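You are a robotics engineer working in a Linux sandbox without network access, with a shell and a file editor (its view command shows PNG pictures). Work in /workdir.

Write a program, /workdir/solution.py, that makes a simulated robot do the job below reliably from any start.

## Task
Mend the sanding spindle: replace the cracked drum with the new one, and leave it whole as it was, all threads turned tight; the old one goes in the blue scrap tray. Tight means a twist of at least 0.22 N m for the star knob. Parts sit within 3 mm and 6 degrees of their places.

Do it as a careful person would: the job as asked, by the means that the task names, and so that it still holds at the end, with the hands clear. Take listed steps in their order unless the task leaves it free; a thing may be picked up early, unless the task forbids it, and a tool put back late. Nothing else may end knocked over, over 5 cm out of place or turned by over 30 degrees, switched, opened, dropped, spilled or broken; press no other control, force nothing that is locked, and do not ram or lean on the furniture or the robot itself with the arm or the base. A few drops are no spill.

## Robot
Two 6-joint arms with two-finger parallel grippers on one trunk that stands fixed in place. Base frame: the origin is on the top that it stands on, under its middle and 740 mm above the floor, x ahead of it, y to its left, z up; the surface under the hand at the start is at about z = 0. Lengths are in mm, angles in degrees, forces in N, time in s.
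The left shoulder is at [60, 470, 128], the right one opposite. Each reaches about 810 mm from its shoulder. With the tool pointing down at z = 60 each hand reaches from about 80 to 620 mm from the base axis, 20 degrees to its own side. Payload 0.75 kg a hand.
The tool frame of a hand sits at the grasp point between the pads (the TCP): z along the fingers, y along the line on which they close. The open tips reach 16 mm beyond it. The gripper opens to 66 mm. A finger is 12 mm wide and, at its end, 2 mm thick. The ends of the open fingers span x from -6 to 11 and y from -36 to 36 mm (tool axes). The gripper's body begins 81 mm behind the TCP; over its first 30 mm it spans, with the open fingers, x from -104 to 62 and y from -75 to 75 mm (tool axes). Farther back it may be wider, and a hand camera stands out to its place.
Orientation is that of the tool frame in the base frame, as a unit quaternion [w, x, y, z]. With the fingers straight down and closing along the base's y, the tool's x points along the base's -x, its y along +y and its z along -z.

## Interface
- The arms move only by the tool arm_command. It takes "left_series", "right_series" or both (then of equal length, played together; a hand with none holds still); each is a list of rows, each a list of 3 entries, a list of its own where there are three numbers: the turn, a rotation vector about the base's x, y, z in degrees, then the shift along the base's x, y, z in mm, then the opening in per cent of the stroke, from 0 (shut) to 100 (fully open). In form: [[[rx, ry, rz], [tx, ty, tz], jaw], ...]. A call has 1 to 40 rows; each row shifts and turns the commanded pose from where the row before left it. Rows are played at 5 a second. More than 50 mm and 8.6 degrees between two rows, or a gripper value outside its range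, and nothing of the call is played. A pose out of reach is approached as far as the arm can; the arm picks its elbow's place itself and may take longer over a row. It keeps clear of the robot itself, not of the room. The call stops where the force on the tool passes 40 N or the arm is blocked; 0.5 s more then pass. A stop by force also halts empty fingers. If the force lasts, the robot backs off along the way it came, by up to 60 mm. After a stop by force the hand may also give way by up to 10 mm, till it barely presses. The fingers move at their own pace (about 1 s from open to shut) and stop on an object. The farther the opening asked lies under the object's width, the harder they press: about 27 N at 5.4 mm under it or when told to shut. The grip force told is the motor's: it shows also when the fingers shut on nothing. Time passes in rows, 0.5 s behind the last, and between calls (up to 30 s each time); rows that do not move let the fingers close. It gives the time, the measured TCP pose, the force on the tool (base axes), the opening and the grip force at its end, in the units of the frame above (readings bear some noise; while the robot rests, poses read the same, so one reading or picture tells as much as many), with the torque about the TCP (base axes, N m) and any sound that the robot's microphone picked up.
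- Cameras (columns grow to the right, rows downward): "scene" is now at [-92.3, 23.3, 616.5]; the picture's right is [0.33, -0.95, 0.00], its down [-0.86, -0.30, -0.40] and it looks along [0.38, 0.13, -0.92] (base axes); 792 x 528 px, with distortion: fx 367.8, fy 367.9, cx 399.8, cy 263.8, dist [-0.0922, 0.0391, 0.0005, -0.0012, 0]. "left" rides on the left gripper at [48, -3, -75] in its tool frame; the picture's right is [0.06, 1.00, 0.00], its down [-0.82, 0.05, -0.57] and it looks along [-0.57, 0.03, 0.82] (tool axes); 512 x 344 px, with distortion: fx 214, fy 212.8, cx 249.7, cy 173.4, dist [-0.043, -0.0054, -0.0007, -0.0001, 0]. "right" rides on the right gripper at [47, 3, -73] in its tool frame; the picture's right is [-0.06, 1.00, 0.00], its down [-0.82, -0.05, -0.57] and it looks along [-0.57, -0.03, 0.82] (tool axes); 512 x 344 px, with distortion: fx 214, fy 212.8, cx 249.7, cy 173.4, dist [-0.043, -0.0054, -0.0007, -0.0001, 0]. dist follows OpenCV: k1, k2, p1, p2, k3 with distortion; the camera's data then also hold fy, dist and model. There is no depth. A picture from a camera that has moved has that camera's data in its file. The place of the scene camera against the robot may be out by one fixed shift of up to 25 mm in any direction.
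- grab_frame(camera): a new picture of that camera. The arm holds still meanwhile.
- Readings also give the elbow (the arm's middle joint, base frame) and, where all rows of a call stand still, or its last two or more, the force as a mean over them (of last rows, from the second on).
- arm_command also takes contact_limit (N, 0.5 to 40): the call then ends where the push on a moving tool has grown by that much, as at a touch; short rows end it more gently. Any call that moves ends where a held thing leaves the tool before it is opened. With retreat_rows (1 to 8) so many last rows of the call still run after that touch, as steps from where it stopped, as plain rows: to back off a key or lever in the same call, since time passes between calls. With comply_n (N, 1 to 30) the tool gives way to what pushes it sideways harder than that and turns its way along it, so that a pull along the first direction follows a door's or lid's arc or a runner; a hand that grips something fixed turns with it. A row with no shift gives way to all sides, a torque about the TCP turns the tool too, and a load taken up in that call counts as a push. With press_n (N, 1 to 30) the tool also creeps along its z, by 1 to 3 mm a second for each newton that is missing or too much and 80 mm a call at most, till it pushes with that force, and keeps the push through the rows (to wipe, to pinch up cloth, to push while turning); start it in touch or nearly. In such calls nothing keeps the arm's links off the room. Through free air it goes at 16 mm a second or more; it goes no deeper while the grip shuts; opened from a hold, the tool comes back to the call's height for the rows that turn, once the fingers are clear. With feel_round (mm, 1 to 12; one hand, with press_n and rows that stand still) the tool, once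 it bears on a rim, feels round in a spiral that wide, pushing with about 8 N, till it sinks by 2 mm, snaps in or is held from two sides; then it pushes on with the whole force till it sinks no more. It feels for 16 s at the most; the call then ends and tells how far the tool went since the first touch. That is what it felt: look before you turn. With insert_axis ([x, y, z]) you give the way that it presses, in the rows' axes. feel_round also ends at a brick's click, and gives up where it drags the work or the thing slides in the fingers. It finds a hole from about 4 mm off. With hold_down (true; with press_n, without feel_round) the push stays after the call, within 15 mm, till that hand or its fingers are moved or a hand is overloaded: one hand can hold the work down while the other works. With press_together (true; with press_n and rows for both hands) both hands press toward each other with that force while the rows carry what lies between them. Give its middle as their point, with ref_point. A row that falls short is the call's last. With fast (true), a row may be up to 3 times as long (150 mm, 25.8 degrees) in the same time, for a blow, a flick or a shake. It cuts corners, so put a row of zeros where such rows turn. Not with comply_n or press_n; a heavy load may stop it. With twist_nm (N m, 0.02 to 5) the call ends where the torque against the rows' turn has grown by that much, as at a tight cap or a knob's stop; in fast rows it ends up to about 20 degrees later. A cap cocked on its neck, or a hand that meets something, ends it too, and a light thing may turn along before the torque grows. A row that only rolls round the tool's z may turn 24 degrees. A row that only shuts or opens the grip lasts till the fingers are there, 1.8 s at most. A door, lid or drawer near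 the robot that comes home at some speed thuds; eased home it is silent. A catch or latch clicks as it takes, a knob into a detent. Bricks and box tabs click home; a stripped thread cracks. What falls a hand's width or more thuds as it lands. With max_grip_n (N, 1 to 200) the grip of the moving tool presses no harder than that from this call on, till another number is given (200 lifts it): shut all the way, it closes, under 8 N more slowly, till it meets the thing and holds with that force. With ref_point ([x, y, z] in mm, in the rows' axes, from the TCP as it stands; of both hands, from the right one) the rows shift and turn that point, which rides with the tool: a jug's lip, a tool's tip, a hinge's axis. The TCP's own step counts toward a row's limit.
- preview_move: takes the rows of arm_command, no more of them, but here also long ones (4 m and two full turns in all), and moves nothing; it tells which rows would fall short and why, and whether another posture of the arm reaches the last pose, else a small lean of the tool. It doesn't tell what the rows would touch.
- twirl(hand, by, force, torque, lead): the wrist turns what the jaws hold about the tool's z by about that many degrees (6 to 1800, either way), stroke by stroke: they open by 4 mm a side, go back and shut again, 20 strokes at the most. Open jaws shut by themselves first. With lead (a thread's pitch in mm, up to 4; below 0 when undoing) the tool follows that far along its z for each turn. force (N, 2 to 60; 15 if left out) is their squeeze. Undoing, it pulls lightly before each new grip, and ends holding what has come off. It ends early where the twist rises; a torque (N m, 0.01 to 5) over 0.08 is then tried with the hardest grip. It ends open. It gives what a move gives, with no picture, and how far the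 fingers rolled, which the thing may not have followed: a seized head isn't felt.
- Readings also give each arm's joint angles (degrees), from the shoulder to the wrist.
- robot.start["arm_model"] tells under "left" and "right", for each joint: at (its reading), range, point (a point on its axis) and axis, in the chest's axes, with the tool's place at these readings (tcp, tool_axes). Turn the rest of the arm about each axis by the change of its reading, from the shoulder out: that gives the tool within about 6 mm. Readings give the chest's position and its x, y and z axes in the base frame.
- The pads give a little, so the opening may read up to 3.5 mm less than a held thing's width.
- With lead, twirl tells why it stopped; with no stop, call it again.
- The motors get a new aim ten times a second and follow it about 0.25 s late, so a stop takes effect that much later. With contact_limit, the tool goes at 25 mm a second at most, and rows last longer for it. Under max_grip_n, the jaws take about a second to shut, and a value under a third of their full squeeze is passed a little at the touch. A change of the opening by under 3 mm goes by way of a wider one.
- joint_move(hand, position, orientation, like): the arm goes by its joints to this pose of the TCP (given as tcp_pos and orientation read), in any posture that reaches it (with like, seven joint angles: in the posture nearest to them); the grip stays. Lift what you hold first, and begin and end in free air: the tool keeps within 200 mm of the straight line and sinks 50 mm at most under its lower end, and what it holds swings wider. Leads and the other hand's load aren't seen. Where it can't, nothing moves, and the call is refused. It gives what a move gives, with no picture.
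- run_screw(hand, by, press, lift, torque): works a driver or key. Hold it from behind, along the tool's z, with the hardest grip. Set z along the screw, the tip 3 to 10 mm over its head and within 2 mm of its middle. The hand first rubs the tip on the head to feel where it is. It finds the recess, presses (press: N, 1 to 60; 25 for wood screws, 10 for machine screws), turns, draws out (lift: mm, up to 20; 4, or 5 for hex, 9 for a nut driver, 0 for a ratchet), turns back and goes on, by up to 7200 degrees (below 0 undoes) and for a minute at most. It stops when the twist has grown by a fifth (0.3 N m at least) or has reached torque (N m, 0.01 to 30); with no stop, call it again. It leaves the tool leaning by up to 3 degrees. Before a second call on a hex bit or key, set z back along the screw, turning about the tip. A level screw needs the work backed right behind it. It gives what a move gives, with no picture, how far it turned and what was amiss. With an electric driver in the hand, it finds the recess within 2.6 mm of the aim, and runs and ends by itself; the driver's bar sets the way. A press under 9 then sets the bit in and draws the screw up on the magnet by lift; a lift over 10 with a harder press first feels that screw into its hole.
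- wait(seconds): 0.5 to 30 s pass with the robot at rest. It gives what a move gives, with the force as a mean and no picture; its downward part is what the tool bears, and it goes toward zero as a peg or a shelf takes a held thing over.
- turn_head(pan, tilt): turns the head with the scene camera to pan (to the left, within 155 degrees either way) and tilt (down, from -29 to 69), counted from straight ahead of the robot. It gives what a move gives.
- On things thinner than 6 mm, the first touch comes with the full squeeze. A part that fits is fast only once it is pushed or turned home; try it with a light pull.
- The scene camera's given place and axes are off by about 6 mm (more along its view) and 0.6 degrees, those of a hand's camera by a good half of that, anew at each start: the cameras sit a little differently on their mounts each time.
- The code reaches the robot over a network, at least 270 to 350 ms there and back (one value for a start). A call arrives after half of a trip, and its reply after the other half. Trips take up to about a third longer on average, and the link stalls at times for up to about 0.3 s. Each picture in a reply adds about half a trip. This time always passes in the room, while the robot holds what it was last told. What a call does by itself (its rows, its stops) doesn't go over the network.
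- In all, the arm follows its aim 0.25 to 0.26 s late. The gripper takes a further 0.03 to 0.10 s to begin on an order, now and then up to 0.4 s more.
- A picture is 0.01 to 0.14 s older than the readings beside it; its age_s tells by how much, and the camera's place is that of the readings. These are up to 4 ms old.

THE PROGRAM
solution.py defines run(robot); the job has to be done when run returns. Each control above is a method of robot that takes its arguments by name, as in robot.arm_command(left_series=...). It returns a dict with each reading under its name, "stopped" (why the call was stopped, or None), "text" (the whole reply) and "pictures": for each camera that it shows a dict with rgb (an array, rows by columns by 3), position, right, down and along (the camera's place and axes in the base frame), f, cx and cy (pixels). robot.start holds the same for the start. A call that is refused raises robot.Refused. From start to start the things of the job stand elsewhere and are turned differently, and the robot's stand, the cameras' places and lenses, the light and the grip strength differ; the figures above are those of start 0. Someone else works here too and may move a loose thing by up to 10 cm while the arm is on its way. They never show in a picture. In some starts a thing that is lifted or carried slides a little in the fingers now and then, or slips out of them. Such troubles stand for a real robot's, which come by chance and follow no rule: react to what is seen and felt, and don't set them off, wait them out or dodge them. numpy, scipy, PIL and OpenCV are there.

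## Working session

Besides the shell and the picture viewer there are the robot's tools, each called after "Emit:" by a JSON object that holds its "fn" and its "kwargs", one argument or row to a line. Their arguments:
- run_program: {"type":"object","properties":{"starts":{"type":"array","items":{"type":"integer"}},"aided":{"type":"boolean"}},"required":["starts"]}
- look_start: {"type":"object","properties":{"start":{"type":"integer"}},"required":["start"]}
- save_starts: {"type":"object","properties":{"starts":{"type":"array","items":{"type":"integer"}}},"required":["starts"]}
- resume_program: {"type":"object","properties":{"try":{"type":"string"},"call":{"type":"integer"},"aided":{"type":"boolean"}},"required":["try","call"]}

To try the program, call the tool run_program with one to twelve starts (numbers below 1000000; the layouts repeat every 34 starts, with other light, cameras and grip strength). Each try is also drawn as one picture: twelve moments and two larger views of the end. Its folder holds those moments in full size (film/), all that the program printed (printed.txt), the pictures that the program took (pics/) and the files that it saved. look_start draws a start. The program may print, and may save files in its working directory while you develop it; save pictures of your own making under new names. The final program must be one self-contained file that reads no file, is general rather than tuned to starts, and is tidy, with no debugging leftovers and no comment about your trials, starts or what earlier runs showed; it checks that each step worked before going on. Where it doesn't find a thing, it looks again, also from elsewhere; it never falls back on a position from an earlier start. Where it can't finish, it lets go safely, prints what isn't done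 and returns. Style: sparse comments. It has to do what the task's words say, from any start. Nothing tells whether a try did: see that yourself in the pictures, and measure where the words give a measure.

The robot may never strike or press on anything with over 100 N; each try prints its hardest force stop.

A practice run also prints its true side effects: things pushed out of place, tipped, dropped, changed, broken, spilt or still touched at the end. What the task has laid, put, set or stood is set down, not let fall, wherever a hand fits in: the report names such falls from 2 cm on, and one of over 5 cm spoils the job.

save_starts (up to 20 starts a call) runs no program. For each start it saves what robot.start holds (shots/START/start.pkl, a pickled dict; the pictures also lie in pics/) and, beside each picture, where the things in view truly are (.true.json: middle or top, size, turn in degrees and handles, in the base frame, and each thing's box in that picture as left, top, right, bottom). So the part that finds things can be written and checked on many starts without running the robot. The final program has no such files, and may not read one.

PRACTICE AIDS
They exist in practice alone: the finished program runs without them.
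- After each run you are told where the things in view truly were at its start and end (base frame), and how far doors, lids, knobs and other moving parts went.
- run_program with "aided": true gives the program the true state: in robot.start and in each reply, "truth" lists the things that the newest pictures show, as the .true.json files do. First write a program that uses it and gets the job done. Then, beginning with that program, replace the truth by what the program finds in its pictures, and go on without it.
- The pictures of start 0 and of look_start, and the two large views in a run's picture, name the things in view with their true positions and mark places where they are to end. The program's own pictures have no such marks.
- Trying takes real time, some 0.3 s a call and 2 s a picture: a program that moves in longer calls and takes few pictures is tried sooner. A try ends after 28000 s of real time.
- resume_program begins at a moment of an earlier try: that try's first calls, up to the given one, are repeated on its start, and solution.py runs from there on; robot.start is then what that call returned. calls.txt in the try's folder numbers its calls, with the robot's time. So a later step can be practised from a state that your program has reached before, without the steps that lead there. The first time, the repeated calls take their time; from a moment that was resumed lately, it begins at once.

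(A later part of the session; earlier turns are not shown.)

View /tmp/a.png

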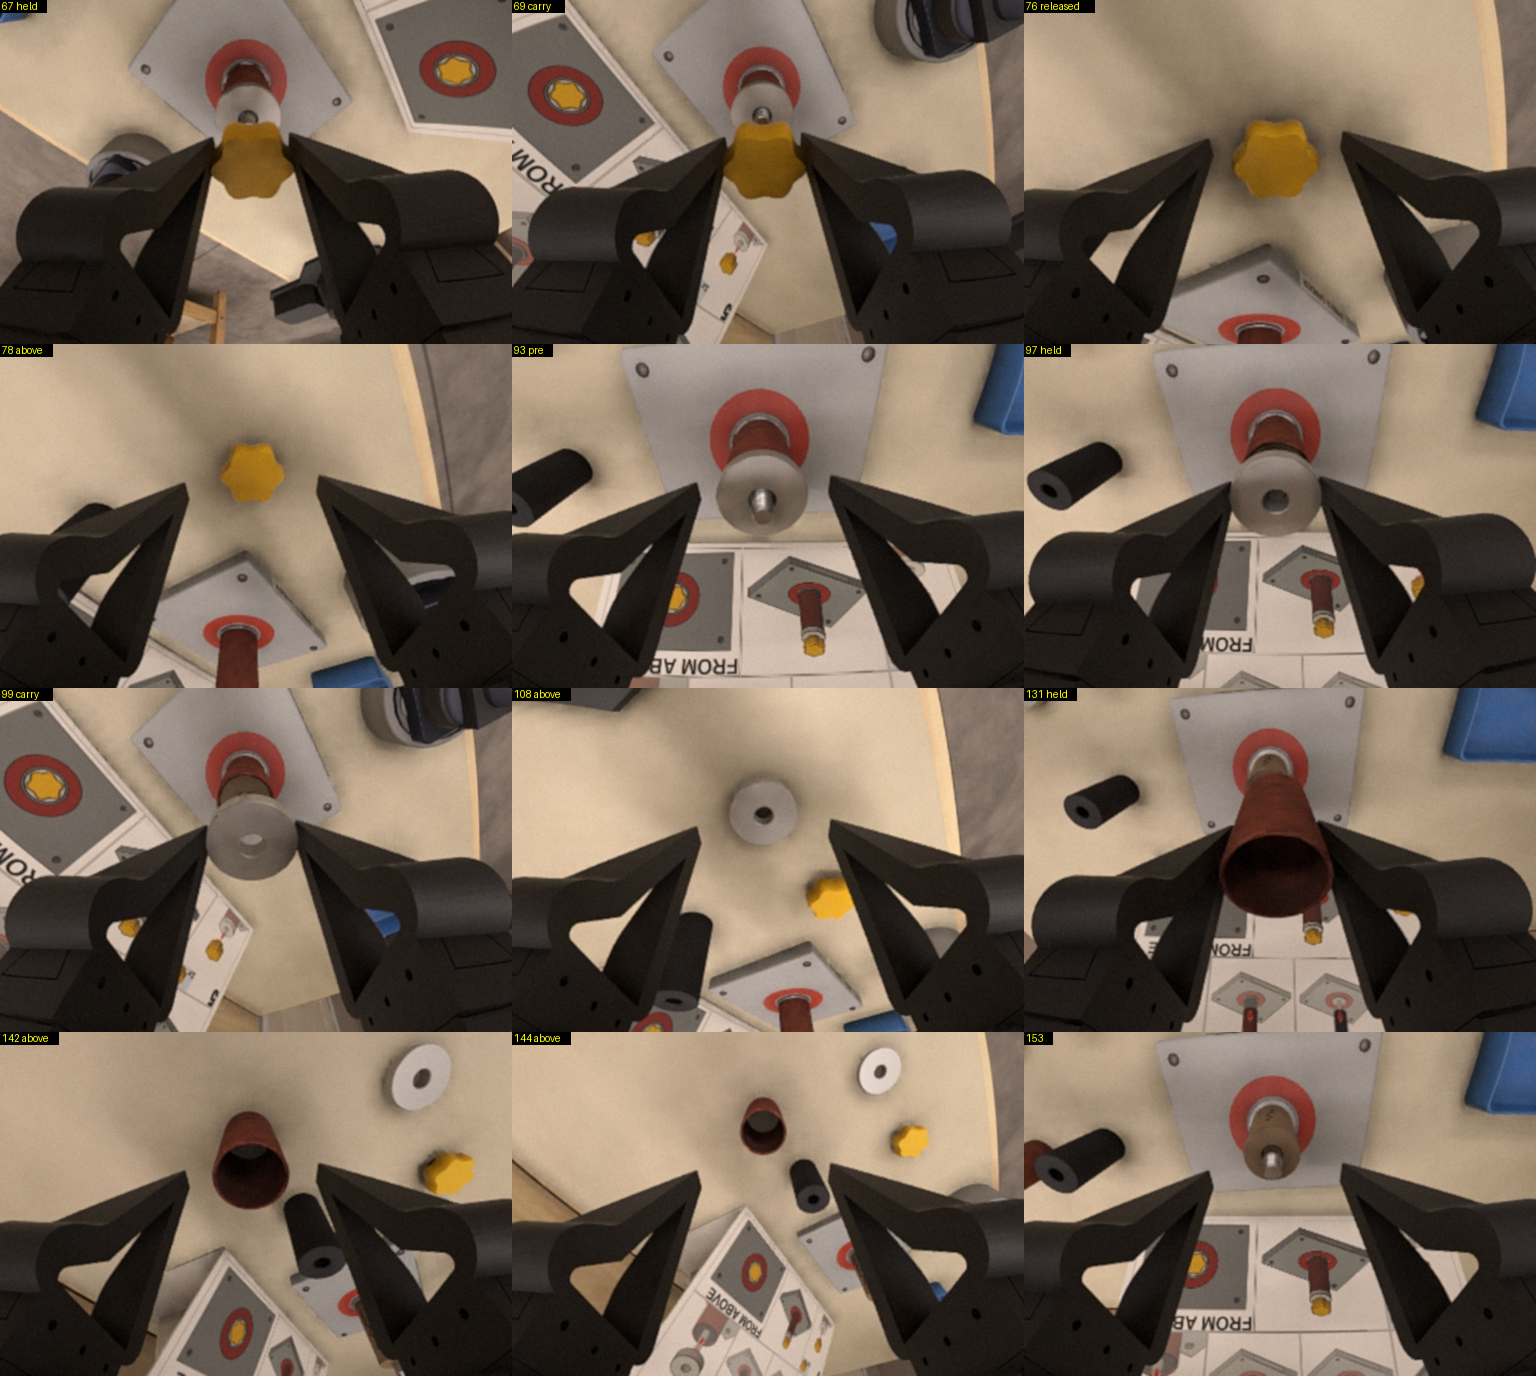

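```bash
cd /workdir && ls dev runs shots | head -80 && cat dev/v1.py dev/v2.py
```

```text
dev:
base0.py
cam0.py
cmdtrack.py
e1.py
e2.py
e3.py
e4.py
e5.py
kin.py
kindata.pkl
m1.py
m2.py
mont.py
v1.py
v2.py

runs:
003_start0
004_start0
005_start0
006_start0
007_start0
007_start12
007_start16
007_start2
007_start21
007_start3
008_start0

shots:
0
1
10
11
12
13
14
15
16
17
18
19
2
20
21
22
23
24
25
26
27
28
29
3
30
31
32
33
4
5
6
7
8
9
import numpy as np, cv2
from scipy.spatial.transform import Rotation as Rot
from scipy.optimize import least_squares
from scipy import ndimage as ndi
PLATE_Z=18.; RING_R=41.45
SCREWS=np.array([[60,80,0],[60,-80,0],[-60,-80,0],[-60,80,0.]])
def pose(R=np.eye(3),p=(0,0,0)):
    T=np.eye(4); T[:3,:3]=R; T[:3,3]=p; return T
def turn(v): return Rot.from_rotvec(v,degrees=True).as_matrix()
def rotvec(R): return Rot.from_matrix(R).as_rotvec(degrees=True)
def apply(T,P): return np.asarray(P,float)@T[:3,:3].T+T[:3,3]
inv=np.linalg.inv
def nudge(T,x): return pose(turn(x[:3])@T[:3,:3],T[:3,3]+x[3:6])
class View:
    def __init__(s,p):
        s.rgb=np.asarray(p['rgb'])[...,:3]; s.img=s.rgb.astype(np.float32)
        u,_,v=np.linalg.svd(np.array([p['right'],p['down'],p['along']],float).T)
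        s.read=pose(u@v,p['position']); s.T=s.read.copy()
        s.K=np.array([[p['f'],0,p['cx']],[0,p.get('fy',p['f']),p['cy']],[0,0,1.]]); s.dist=np.array(p.get('dist',[0]*5),float)
        s.h,s.w=s.rgb.shape[:2]
        r,g,b=np.moveaxis(s.img,2,0); s.grey=(r+g+b)/3
        s.red=(r-g)/(r+g+20)
    def project(s,P,T=None):
        T=s.T if T is None else T
        q=(np.asarray(P,float)-T[:3,3])@T[:3,:3]; z=np.maximum(q[...,2],1e-3); x=q[...,0]/z; y=q[...,1]/z
        k1,k2,p1,p2,k3=s.dist; r=np.minimum(x*x+y*y,3.2); g=1+r*(k1+r*(k2+r*k3))
        return np.stack([s.K[0,0]*(x*g+2*p1*x*y+p2*(r+2*x*x))+s.K[0,2], s.K[1,1]*(y*g+p1*(r+2*y*y)+2*p2*x*y)+s.K[1,2]],-1)
    def rays(s,uv):
        n=cv2.undistortPointsIter(np.asarray(uv,float).reshape(-1,1,2),s.K,s.dist,None,None,(3,30,1e-9)).reshape(-1,2)
        return np.c_[n,np.ones(len(n))]@s.T[:3,:3].T
    def on_level(s,uv,z):
        r=s.rays(uv); return s.T[:3,3]+r*((z-s.T[2,3])/r[:,2:3])
    def inside(s,uv,m=2): return (uv[...,0]>=m)&(uv[...,0]<=s.w-1-m)&(uv[...,1]>=m)&(uv[...,1]<=s.h-1-m)
    def sample(s,img,uv):
        uv=np.clip(uv,-1e4,1e4).astype(np.float32)
        return cv2.remap(img,uv[...,0],uv[...,1],cv2.INTER_CUBIC,borderMode=cv2.BORDER_REPLICATE)
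    def plan(s,img,c,half,res):
        g=np.arange(-half,half+1e-6,res); X,Y=np.meshgrid(g,g,indexing='ij')
        P=np.stack([X,Y,0*X],-1)+c; uv=s.project(P)
        return s.sample(img,uv),P,s.inside(uv,0)
def disc(r0,r1,res,half):
    g=np.arange(-half,half+1e-6,res); d=np.hypot(*np.meshgrid(g,g))
    return (np.clip((d-r0)/res+.5,0,1) if r0>0 else 1)*np.clip((r1-d)/res+.5,0,1)
def edges(view,img,uv,n,reach,sign):
    t=np.arange(-reach-1.5,reach+1.51,.25)
    prof=view.sample(img,uv[:,None]+n[:,None]*t[None,:,None])
    g=ndi.gaussian_filter1d(prof,3,axis=1,order=1)*4
    g=np.abs(g) if sign==0 else g*sign
    k=np.argmax(g[:,6:-6],1)+6; i=np.arange(len(uv))
    a,b,c=g[i,k-1],g[i,k],g[i,k+1]
    off=t[k]+.25*np.clip(.5*(a-c)/np.minimum(a-2*b+c,-1e-9),-1,1)
    ok=(b>=a)&(b>=c)&view.inside(uv+n*off[:,None],3)
    side=lambda d: prof[i,np.clip(k+d,0,len(t)-1)]
    return uv+n*off[:,None],np.where(ok,b,0),side(-10),side(10)
def find_ring(view,c,half):
    res=2.; red,P,ok=view.plan(view.red,np.r_[c[:2],PLATE_Z],half+56,res)
    m=np.clip((red-.12)/.1,0,1)*ok
    a=disc(29,41,res,56); b=disc(46,56,res,56)
    sc=cv2.filter2D(m.astype(np.float32),-1,a/a.sum()-b/b.sum(),borderType=cv2.BORDER_CONSTANT)[28:-28,28:-28]
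    i,j=np.unravel_index(sc.argmax(),sc.shape); return P[28+i,28+j],sc[i,j]
def find_screws(view,pts,reach):
    res=.5; out=[]
    tpl=1-.6*disc(0,5,res,9)+.3*disc(0,2,res,9); tpl=ndi.gaussian_filter(tpl,1.5).astype(np.float32)
    for k,c in enumerate(pts):
        g,P,ok=view.plan(view.grey,c,reach+9,res)
        sc=cv2.matchTemplate(g,tpl,cv2.TM_CCOEFF_NORMED)
        sc[~ndi.minimum_filter(ok,23)[18:-18,18:-18]]=-1
        i,j=np.unravel_index(sc.argmax(),sc.shape)
        if sc[i,j]<.7 or not(0<i<len(sc)-1 and 0<j<len(sc)-1) or sc[i-1:i+2,j-1:j+2].min()<0: continue
        f=lambda a,b,c:.5*(a-c)/(a-2*b+c)
        q=P[i+18,j+18]+res*np.array([f(*sc[i-1:i+2,j]),f(*sc[i,j-1:j+2]),0])
        out.append((k,view.project(q),sc[i,j]))
    return out
def fit_plate(view,plate,search=40,sig=(4,30)):
    T0=view.T.copy(); c=apply(plate,[0,0,PLATE_Z])
    q,sc=find_ring(view,c,search)
    if sc<.2: return None
    view.T[:3,3]+=c-q
    a=np.radians(np.arange(0,360,5.)); u=np.c_[np.cos(a),np.sin(a),0*a]
    ring=c+RING_R*u; S=apply(plate,SCREWS+[0,0,PLATE_Z])
    for reach,sr in ((6,12),(3,10),(2,4)):
        uv=view.project(ring); n=view.project(ring+u)-uv; tg=view.project(ring+np.cross([0,0,1],u))-uv
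        nn=np.c_[tg[:,1],-tg[:,0]]; nn/=np.linalg.norm(nn,axis=1)[:,None]; nn*=np.sign((nn*n).sum(1))[:,None]
        e,st,i,o=edges(view,view.red,uv,nn,reach,-1)
        ok=(st>.02)&(i>.15)&(o<.15)&(view.sample(view.grey,(e+3*nn)[None])[0]>60)
        sc=find_screws(view,S,sr); ks=[k for k,_,_ in sc]; su=np.array([p for _,p,_ in sc]).reshape(-1,2)
        def res(x):
            T=nudge(T0,x)
            return np.r_[((view.project(ring[ok],T)-e[ok])*nn[ok]).sum(1)/.5,((view.project(S[ks],T)-su)/.25).ravel(),x[:3]/sig[0],x[3:]/sig[1]]
        x0=np.r_[rotvec(view.T[:3,:3]@T0[:3,:3].T),view.T[:3,3]-T0[:3,3]]
        r=least_squares(res,x0,loss='soft_l1',f_scale=2); view.T=nudge(T0,r.x)
    n=ok.sum(); cov=inv(r.jac.T@r.jac)
    return dict(n=n,ks=ks,sc=[round(float(s),2) for _,_,s in sc],ring=(r.fun[:n]*.5),scr=r.fun[n:-6]*.25,x=r.x,sd=np.sqrt(np.diag(cov)),e=e[ok],su=su)
def unit(v): return v/np.linalg.norm(v,axis=-1,keepdims=True)
def normals(v,P,D,O,T=None):
    uv=v.project(P,T); t=v.project(P+.1*D,T)-uv; n=np.c_[t[:,1],-t[:,0]]; n/=np.linalg.norm(n,axis=1)[:,None]+1e-12
    return uv,n*np.sign((n*(v.project(P+.1*O,T)-uv)).sum(1))[:,None]
def cyl_outline(eye,foot,axis,r,h,n=16,m=10):
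    w=eye-foot; w=w-axis*(w@axis); d=np.linalg.norm(w); e1=w/d; e2=np.cross(axis,e1)
    t=np.arccos(min(r/d,1.)); k=(np.arange(n)+.5)/n
    def ring(a): return np.outer(np.cos(a),e1)+np.outer(np.sin(a),e2)
    lo=ring(-t+2*t*k); hi=ring(t+(2*np.pi-2*t)*k); sd=ring(np.repeat([t,-t],m)); z=np.tile((np.arange(m)+.5)/m,2)
    P=np.r_[foot+r*lo,foot+r*hi+h*axis,foot+r*sd+np.outer(z*h,axis)]
    D=np.r_[np.cross(axis,lo),np.cross(axis,hi),np.tile(axis,(2*m,1))]
    O=np.r_[lo*0-axis,hi,sd]
    return P,D,O
def finger_outline():
    P,D,O=[],[],[]
    A=np.array([8.94,33,16.]);B=np.array([-1.02,33,16.]);A2=A+[0,1.31,0]
    for sg in (-1,1):
        for p,q,o,ts in ((A,B,[0,-1,0],np.linspace(.25,.75,6)),(B,B+[-5.13,0,-30],[0,-1,0],np.linspace(.1,1,12)),(A2,A2+[5.85,13.55,-30],[1,0,1],np.linspace(.08,.8,12))):
            for t in ts: P.append((p+t*(q-p))*[1,sg,1]); D.append((q-p)*[1,sg,1]/np.linalg.norm(q-p)); O.append(np.array(o)*[1,sg,1])
    return np.array(P),np.array(D),np.array(O,float)
def fit_mount(v,T0):
    P,D,O=finger_outline(); T=T0.copy()
    g=np.arange(-12,12.1,1.2); G=np.stack(np.meshgrid(g,g,g),-1).reshape(-1,3)
    uv,n=normals(v,P,D,O,T); U=v.project(P[None]-G[:,None],T); L=np.clip(v.grey,0,90)
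    T[:3,3]+=G[(v.sample(L,U+2*n)-v.sample(L,U-2*n)).mean(1).argmax()]
    for reach in (4,3,2):
        uv,n=normals(v,P,D,O,T); e,st,i,o=edges(v,v.grey,uv,n,reach,1); ok=(st>8)&(i<60)&(o>90)
        r=least_squares(lambda x:np.r_[((v.project(P,pose(T0[:3,:3],x))-e)*n).sum(1)[ok]/.3,(x-T0[:3,3])/4],T[:3,3],loss='soft_l1')
        T[:3,3]=r.x
    print('mount',T[:3,3],ok.sum(),np.median(abs(r.fun))*.3)
    return T
```

```bash
cd /workdir && cat dev/m2.py dev/e5.py dev/cam0.py dev/mont.py dev/kin.py
```

```text
import pickle
np.set_printoptions(precision=1, suppress=True, linewidth=200,floatmode='fixed')
DOWN=np.diag([-1.,1.,-1.]); UP=np.array([0,0,1.])
def upright(yaw): return turn([0,0,yaw])@DOWN
def wrap(a): return (a+180)%360-180
class Arm:
    def __init__(s,job,name):
        s.job=job; s.name=name; s.err=np.zeros(6); s.jaw=100.; s.mount=None
        s.shoulder=np.array(job.robot.start['arm_model'][name]['point'][1][:2])
        s.note(job.robot.start); s.aim=s.read.copy(); s.fixed=False
    def note(s,o):
        q=o[s.name+'_orientation']; s.read=pose(Rot.from_quat([q[1],q[2],q[3],q[0]]).as_matrix(),o[s.name+'_tcp_pos'])
        s.width=o[s.name+'_grip_width']; s.force=np.array(o[s.name+'_contact_force']); s.moment=np.array(o[s.name+'_moment']); s.q=o[s.name+'_joint angles']
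    @property
    def true(s): return nudge(s.read,s.err)
    def to_read(s,T): return pose(turn(s.err[:3]).T@T[:3,:3],T[:3,3]-s.err[3:])
    def azimuth(s,p): d=p[:2]-s.shoulder; return np.degrees(np.arctan2(d[1],d[0]))
    def split(s,T):
        a=np.cross(-UP,T[:3,2]); tilt=a/(np.linalg.norm(a)+1e-12)*np.degrees(np.arccos(np.clip(-T[2,2],-1,1)))
        az=s.azimuth(T[:3,3]); return np.r_[T[:3,3],tilt[:2],az+wrap(rotvec(turn(tilt).T@T[:3,:3]@DOWN)[2]-az)]
    def rows(s,A,B,step):
        a,b=s.split(A),s.split(B); d=b-a
        n=int(max(1,np.ceil(1.3*max(np.linalg.norm(d[:3])/step,np.linalg.norm(d[3:])/8.3))))
        t=np.linspace(0,1,n+1); t=t-.25*np.sin(2*np.pi*t)/(2*np.pi)
        W=[pose(turn([*x[3:5],0])@upright(x[5]),x[:3]) for x in a+t[:,None]*d]
        return [[rotvec(Q[:3,:3]@P[:3,:3].T).tolist(),(Q[:3,3]-P[:3,3]).tolist(),s.jaw] for P,Q in zip(W,W[1:])]
    def play(s,rows,tag='',**k):
        for i in range(0,len(rows),40):
            o=s.job.call('arm_command',**{s.name+'_series':rows[i:i+40]},**k)
            if o['stopped']: break
        s.show(tag,o); return o
    def show(s,tag,o):
        extra=[l for l in o['text'].split('\n') if not l.startswith(('left','right','chest','head','time_s'))]
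        print(f'{len(s.job.log):3d} {o["time_s"]:5.0f}',s.name[0],tag,s.split(s.true),'lag',s.read[:3,3]-s.aim[:3,3],'F',s.force,'M',s.moment*10,'w',s.width,*extra)
    def shake(s,r=4.,dz=1.):
        path=[np.zeros(3)]+[a*np.array([np.cos(i*np.pi/2),np.sin(i*np.pi/2),dz*np.cos(i*np.pi/2+1)]) for i,a in enumerate(np.linspace(r,.3,12))]+[np.zeros(3)]
        return [[[0,0,0],d.tolist(),s.jaw] for d in np.diff(path,axis=0)]
    def move(s,*goals,step=35,settle=False,tag='move',**k):
        rows=[]
        for T in goals:
            B=s.to_read(T); rows+=s.rows(s.aim,B,step); s.aim=B
        if settle: rows+=s.shake()
        o=s.play(rows,tag,**k)
        if settle or o['stopped']: s.aim=s.read.copy()
        return o
    def shift(s,d,**k):
        T=nudge(s.aim,s.err); T[:3,3]+=d; return s.move(T,**k)
    def roll(s,a,rise=0.,rate=23,**k):
        n=int(np.ceil(abs(a)/rate)); ax=-s.aim[:3,2]
        s.aim=nudge(s.aim,np.r_[ax*a,0,0,rise])
        return s.play([[(ax*a/n).tolist(),[0,0,rise/n],s.jaw]]*n,'roll',**k)
    def grip(s,jaw,**k):
        s.jaw=float(jaw); return s.play([[[0,0,0],[0,0,0],s.jaw]],'grip',**k)
    def look(s,tag=''):
        v=s.job.look(s.name,tag)
        if s.mount is not None: s.read=v.read@inv(s.given); v.T=s.true@s.mount
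        return v
    def calibrate(s):
        v=s.look('calib'); s.given=inv(s.read)@v.read; s.mount=fit_mount(v,s.given)
    def fix(s,tag=''):
        v=s.look(tag); r=fit_plate(v,s.job.plate,40,(.5,3) if s.fixed else (4,30))
        if r is None: print('no plate'); return v
        T=v.T@inv(s.mount); s.err=np.r_[rotvec(T[:3,:3]@s.read[:3,:3].T),T[:3,3]-s.read[:3,3]]; s.fixed=True
        print('      fix',tag,s.split(T),'err',s.err,r['n'],len(r['ks']))
        return v
    def servo(s,T,tol=.6,tag=''):
        for i in range(4):
            s.move(T,settle=True); v=s.fix(tag); d=s.true[:3,3]-T[:3,3]
            if np.hypot(*d[:2])<tol and abs(d[2])<2 and np.linalg.norm(rotvec(s.true[:3,:3]@T[:3,:3].T))<.8: break
        return v
    def lower_to(s,z,step=8):
        for i in range(3):
            d=z-s.true[2,3]
            if d>-.7: break
            s.shift([0,0,d],step=step,tag='lower')
class Job:
    def __init__(s,robot):
        s.robot=robot; s.log=[]; s.arms={}; s.arms={h:Arm(s,h) for h in ('left','right')}
    def call(s,name,tag='',**k):
        o=getattr(s.robot,name)(**k); s.log.append((name,tag,k,o,{h:(a.true,a.mount) for h,a in s.arms.items()}))
        if 'left_tcp_pos' in o:
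            for a in s.arms.values(): a.note(o)
        return o
    def look(s,c,tag=''):
        o=s.call('grab_frame',tag,camera=c); s.truth={t['name']:t for t in o.get('truth',[])}; return View(o['pictures'][c])
    def tr(s,*names):
        for n in names:
            t=s.truth.get(n); print('      truth',n,t and (t['centre'],t['yaw'],t['tilt'],t['foot_top_z']))
    def save(s): pickle.dump(s.log,open('log.pkl','wb'))
def run(robot):
    j=Job(robot); th={t['name']:t for t in robot.start['truth']}
    c=np.array(th['star knob']['centre'][:2]+[0.]); j.plate=pose(p=c)
    L,R=j.arms['left'],j.arms['right']
    at=lambda p,z,yaw: pose(upright(yaw),[p[0],p[1],z])
    def park(p,drop,yaw):
        R.move(at(c,max(R.true[2,3],drop+150),yaw)); R.fix('carry')
        R.move(at(p,R.true[2,3],yaw),at(p,drop+35,yaw),settle=True); R.fix('carry')
        R.shift([0,0,-15],step=8)
        R.shift([0,0,-40],step=3,contact_limit=5); R.look('down'); j.tr(name)
        R.grip(100); R.look('released'); j.tr(name)
        R.shift([0,0,50],step=15); R.look('above'); R.move(at(p,200,yaw)); R.look('above')
    try:
        L.move(at([200,330],290,0)); R.move(at([200,-330],290,0))
        L.calibrate(); R.calibrate()
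        R.move(at(c,220,0)); R.fix(); R.servo(at(c,200,-80)); R.servo(at(c,135,-80))
        name='star knob'
        for i in range(9):
            R.grip(0); R.roll(310,1.3); R.look(); j.tr(name)
            if i==8: break
            R.grip(85); R.roll(-310)
        R.shift([0,0,30],step=5); R.look('held'); j.tr(name)
        park([60,-180],24,60)
        name='clamp washer'
        R.move(at(c,200,0)); R.servo(at(c,150,0)); R.lower_to(119); R.fix('pre'); R.grip(0); R.look('held'); j.tr(name)
        R.shift([0,0,35],step=5); R.look('held'); j.tr(name,'sanding sleeve')
        park([70,-270],21,60)
        name='sanding sleeve'
        R.move(at(c,200,0)); R.servo(at(c,150,0)); R.servo(at(c,80,0)); R.grip(0); R.look('held'); j.tr(name)
        R.shift([0,0,115],step=6); R.fix('held'); j.tr(name,'cracked drum')
        park([200,-300],58,60)
        R.move(at(c,200,0)); R.servo(at(c,150,0)); print(j.truth)
        R.move(at([200,-330],290,0)); j.look('scene')
    finally: j.save()
import numpy as np, cv2, pickle, json
from scipy.spatial.transform import Rotation as Rot
from scipy.optimize import least_squares
from scipy import ndimage as ndi
np.set_printoptions(precision=2, suppress=True, linewidth=200)
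class Cam:
    def __init__(s,p):
        s.rgb=p['rgb']; s.t=np.array(p['position'],float)
        R=np.array([p['right'],p['down'],p['along']],float).T
        u,_,v=np.linalg.svd(R); s.R=u@v
        s.K=np.array([[p['f'],0,p['cx']],[0,p.get('fy',p['f']),p['cy']],[0,0,1.]]); s.d=np.array(p.get('dist',[0]*5),float)
    def proj(s,P,R=None,t=None):
        R=s.R if R is None else R; t=s.t if t is None else t
        q=(np.asarray(P,float)-t)@R; x=q[...,0]/q[...,2]; y=q[...,1]/q[...,2]
        k1,k2,p1,p2,k3=s.d; r=x*x+y*y; g=1+r*(k1+r*(k2+r*k3))
        return np.stack([s.K[0,0]*(x*g+2*p1*x*y+p2*(r+2*x*x))+s.K[0,2], s.K[1,1]*(y*g+p1*(r+2*y*y)+2*p2*x*y)+s.K[1,2]],-1)
    def ray(s,uv):
        n=cv2.undistortPointsIter(np.asarray(uv,float).reshape(-1,1,2),s.K,s.d,None,None,(3,30,1e-9)).reshape(-1,2)
        return np.c_[n,np.ones(len(n))]@s.R.T
    def plane(s,uv,z):
        r=s.ray(uv); return s.t+r*((z-s.t[2])/r[:,2:3])
    def ortho(s,c,z,half,res):
        g=np.arange(-half,half+1e-6,res); Y,X=np.meshgrid(-g,-g)
        P=np.stack([X+c[0],Y+c[1],np.full_like(X,z)],-1); uv=s.proj(P).astype(np.float32)
        return cv2.remap(s.rgb,uv[...,0],uv[...,1],cv2.INTER_CUBIC)
def shot(s):
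    d=pickle.load(open(f'/workdir/shots/{s}/start.pkl','rb')); th={}
    for c in ['scene','left','right']:
        for t in json.load(open(f'/workdir/shots/{s}/pics/000_{c}.true.json'))['things']: th[t['name']]=t
    return d,th
import sys
from PIL import Image, ImageDraw
def mont(files,out,cols=3,w=512,h=344,labels=None):
    rows=(len(files)+cols-1)//cols
    W=Image.new('RGB',(w*cols,h*rows))
    for i,f in enumerate(files):
        im=(Image.open(f) if isinstance(f,str) else Image.fromarray(f)).convert('RGB').resize((w,h),Image.LANCZOS)
        t=labels[i] if labels else (f.split('/')[-1] if isinstance(f,str) else str(i))
        d=ImageDraw.Draw(im); d.rectangle((0,0,6*len(t)+4,12),fill=(0,0,0)); d.text((2,0),t,fill=(255,255,0))
        W.paste(im,(i%cols*w,i//cols*h))
    W.save(out)
if __name__=='__main__':
    mont(sys.argv[3:],sys.argv[1],int(sys.argv[2]))
import sys; sys.path.insert(0,'/workdir/dev')
from v1 import *
import pickle
IDX=[0,1,3,4,5,6]
def model(h,s=0):
    return pickle.load(open(f'/workdir/shots/{s}/start.pkl','rb'))['arm_model'][h]
def fk(m,q):
    T=np.eye(4); ax=[];pt=[]
    for k,i in enumerate(IDX):
        a=unit(np.array(m['axis'][i])); p=np.array(m['point'][i]); ax.append(T[:3,:3]@a); pt.append(apply(T,p))
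        R=turn(a*(q[k]-m['at'][i])); T=T@pose(R,p-R@p)
    u,_,v=np.linalg.svd(np.array(m['tool_axes']).T)
    T=T@pose(u@v,m['tcp']); ax=np.array(ax); pt=np.array(pt)
    J=np.r_[ax.T,np.cross(ax,T[:3,3]-pt).T*np.pi/180]
    T[2,3]+=128; return T,J
def ik(m,T,q):
    q=np.array(q,float)
    for i in range(20):
        A,J=fk(m,q); q+=np.linalg.solve(J,np.r_[rotvec(T[:3,:3]@A[:3,:3].T),T[:3,3]-A[:3,3]])
    return q
def rd(o,h):
    q=o[h+'_orientation']; return pose(Rot.from_quat([q[1],q[2],q[3],q[0]]).as_matrix(),o[h+'_tcp_pos'])
def tau(o,h,J): return J[:3].T@o[h+'_moment']+J[3:].T@o[h+'_contact_force']*180/np.pi/1000
if __name__=='__main__':
    np.set_printoptions(precision=2, suppress=True, linewidth=200,floatmode='fixed',sign=' ')
    log=pickle.load(open(sys.argv[1],'rb')); h='right'; m=model(h,int(sys.argv[3]) if len(sys.argv)>3 else 0)
    C=rd(log[0][3],h)
    for i,L in enumerate(log):
        n,t,k,o=L[:4]
        if n=='arm_command' and h+'_series' in k:
            for w,d,j in k[h+'_series']: C=nudge(C,np.r_[w,d])
            T=rd(o,h); q=np.array(o[h+'_joint angles'])[IDX]; A,J=fk(m,q); q=ik(m,T,q); qc=ik(m,C,q)
            if i<int(sys.argv[2]): print('%2d'%(i+1),'q-qc',q-qc,'tau',tau(o,h,J))
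```

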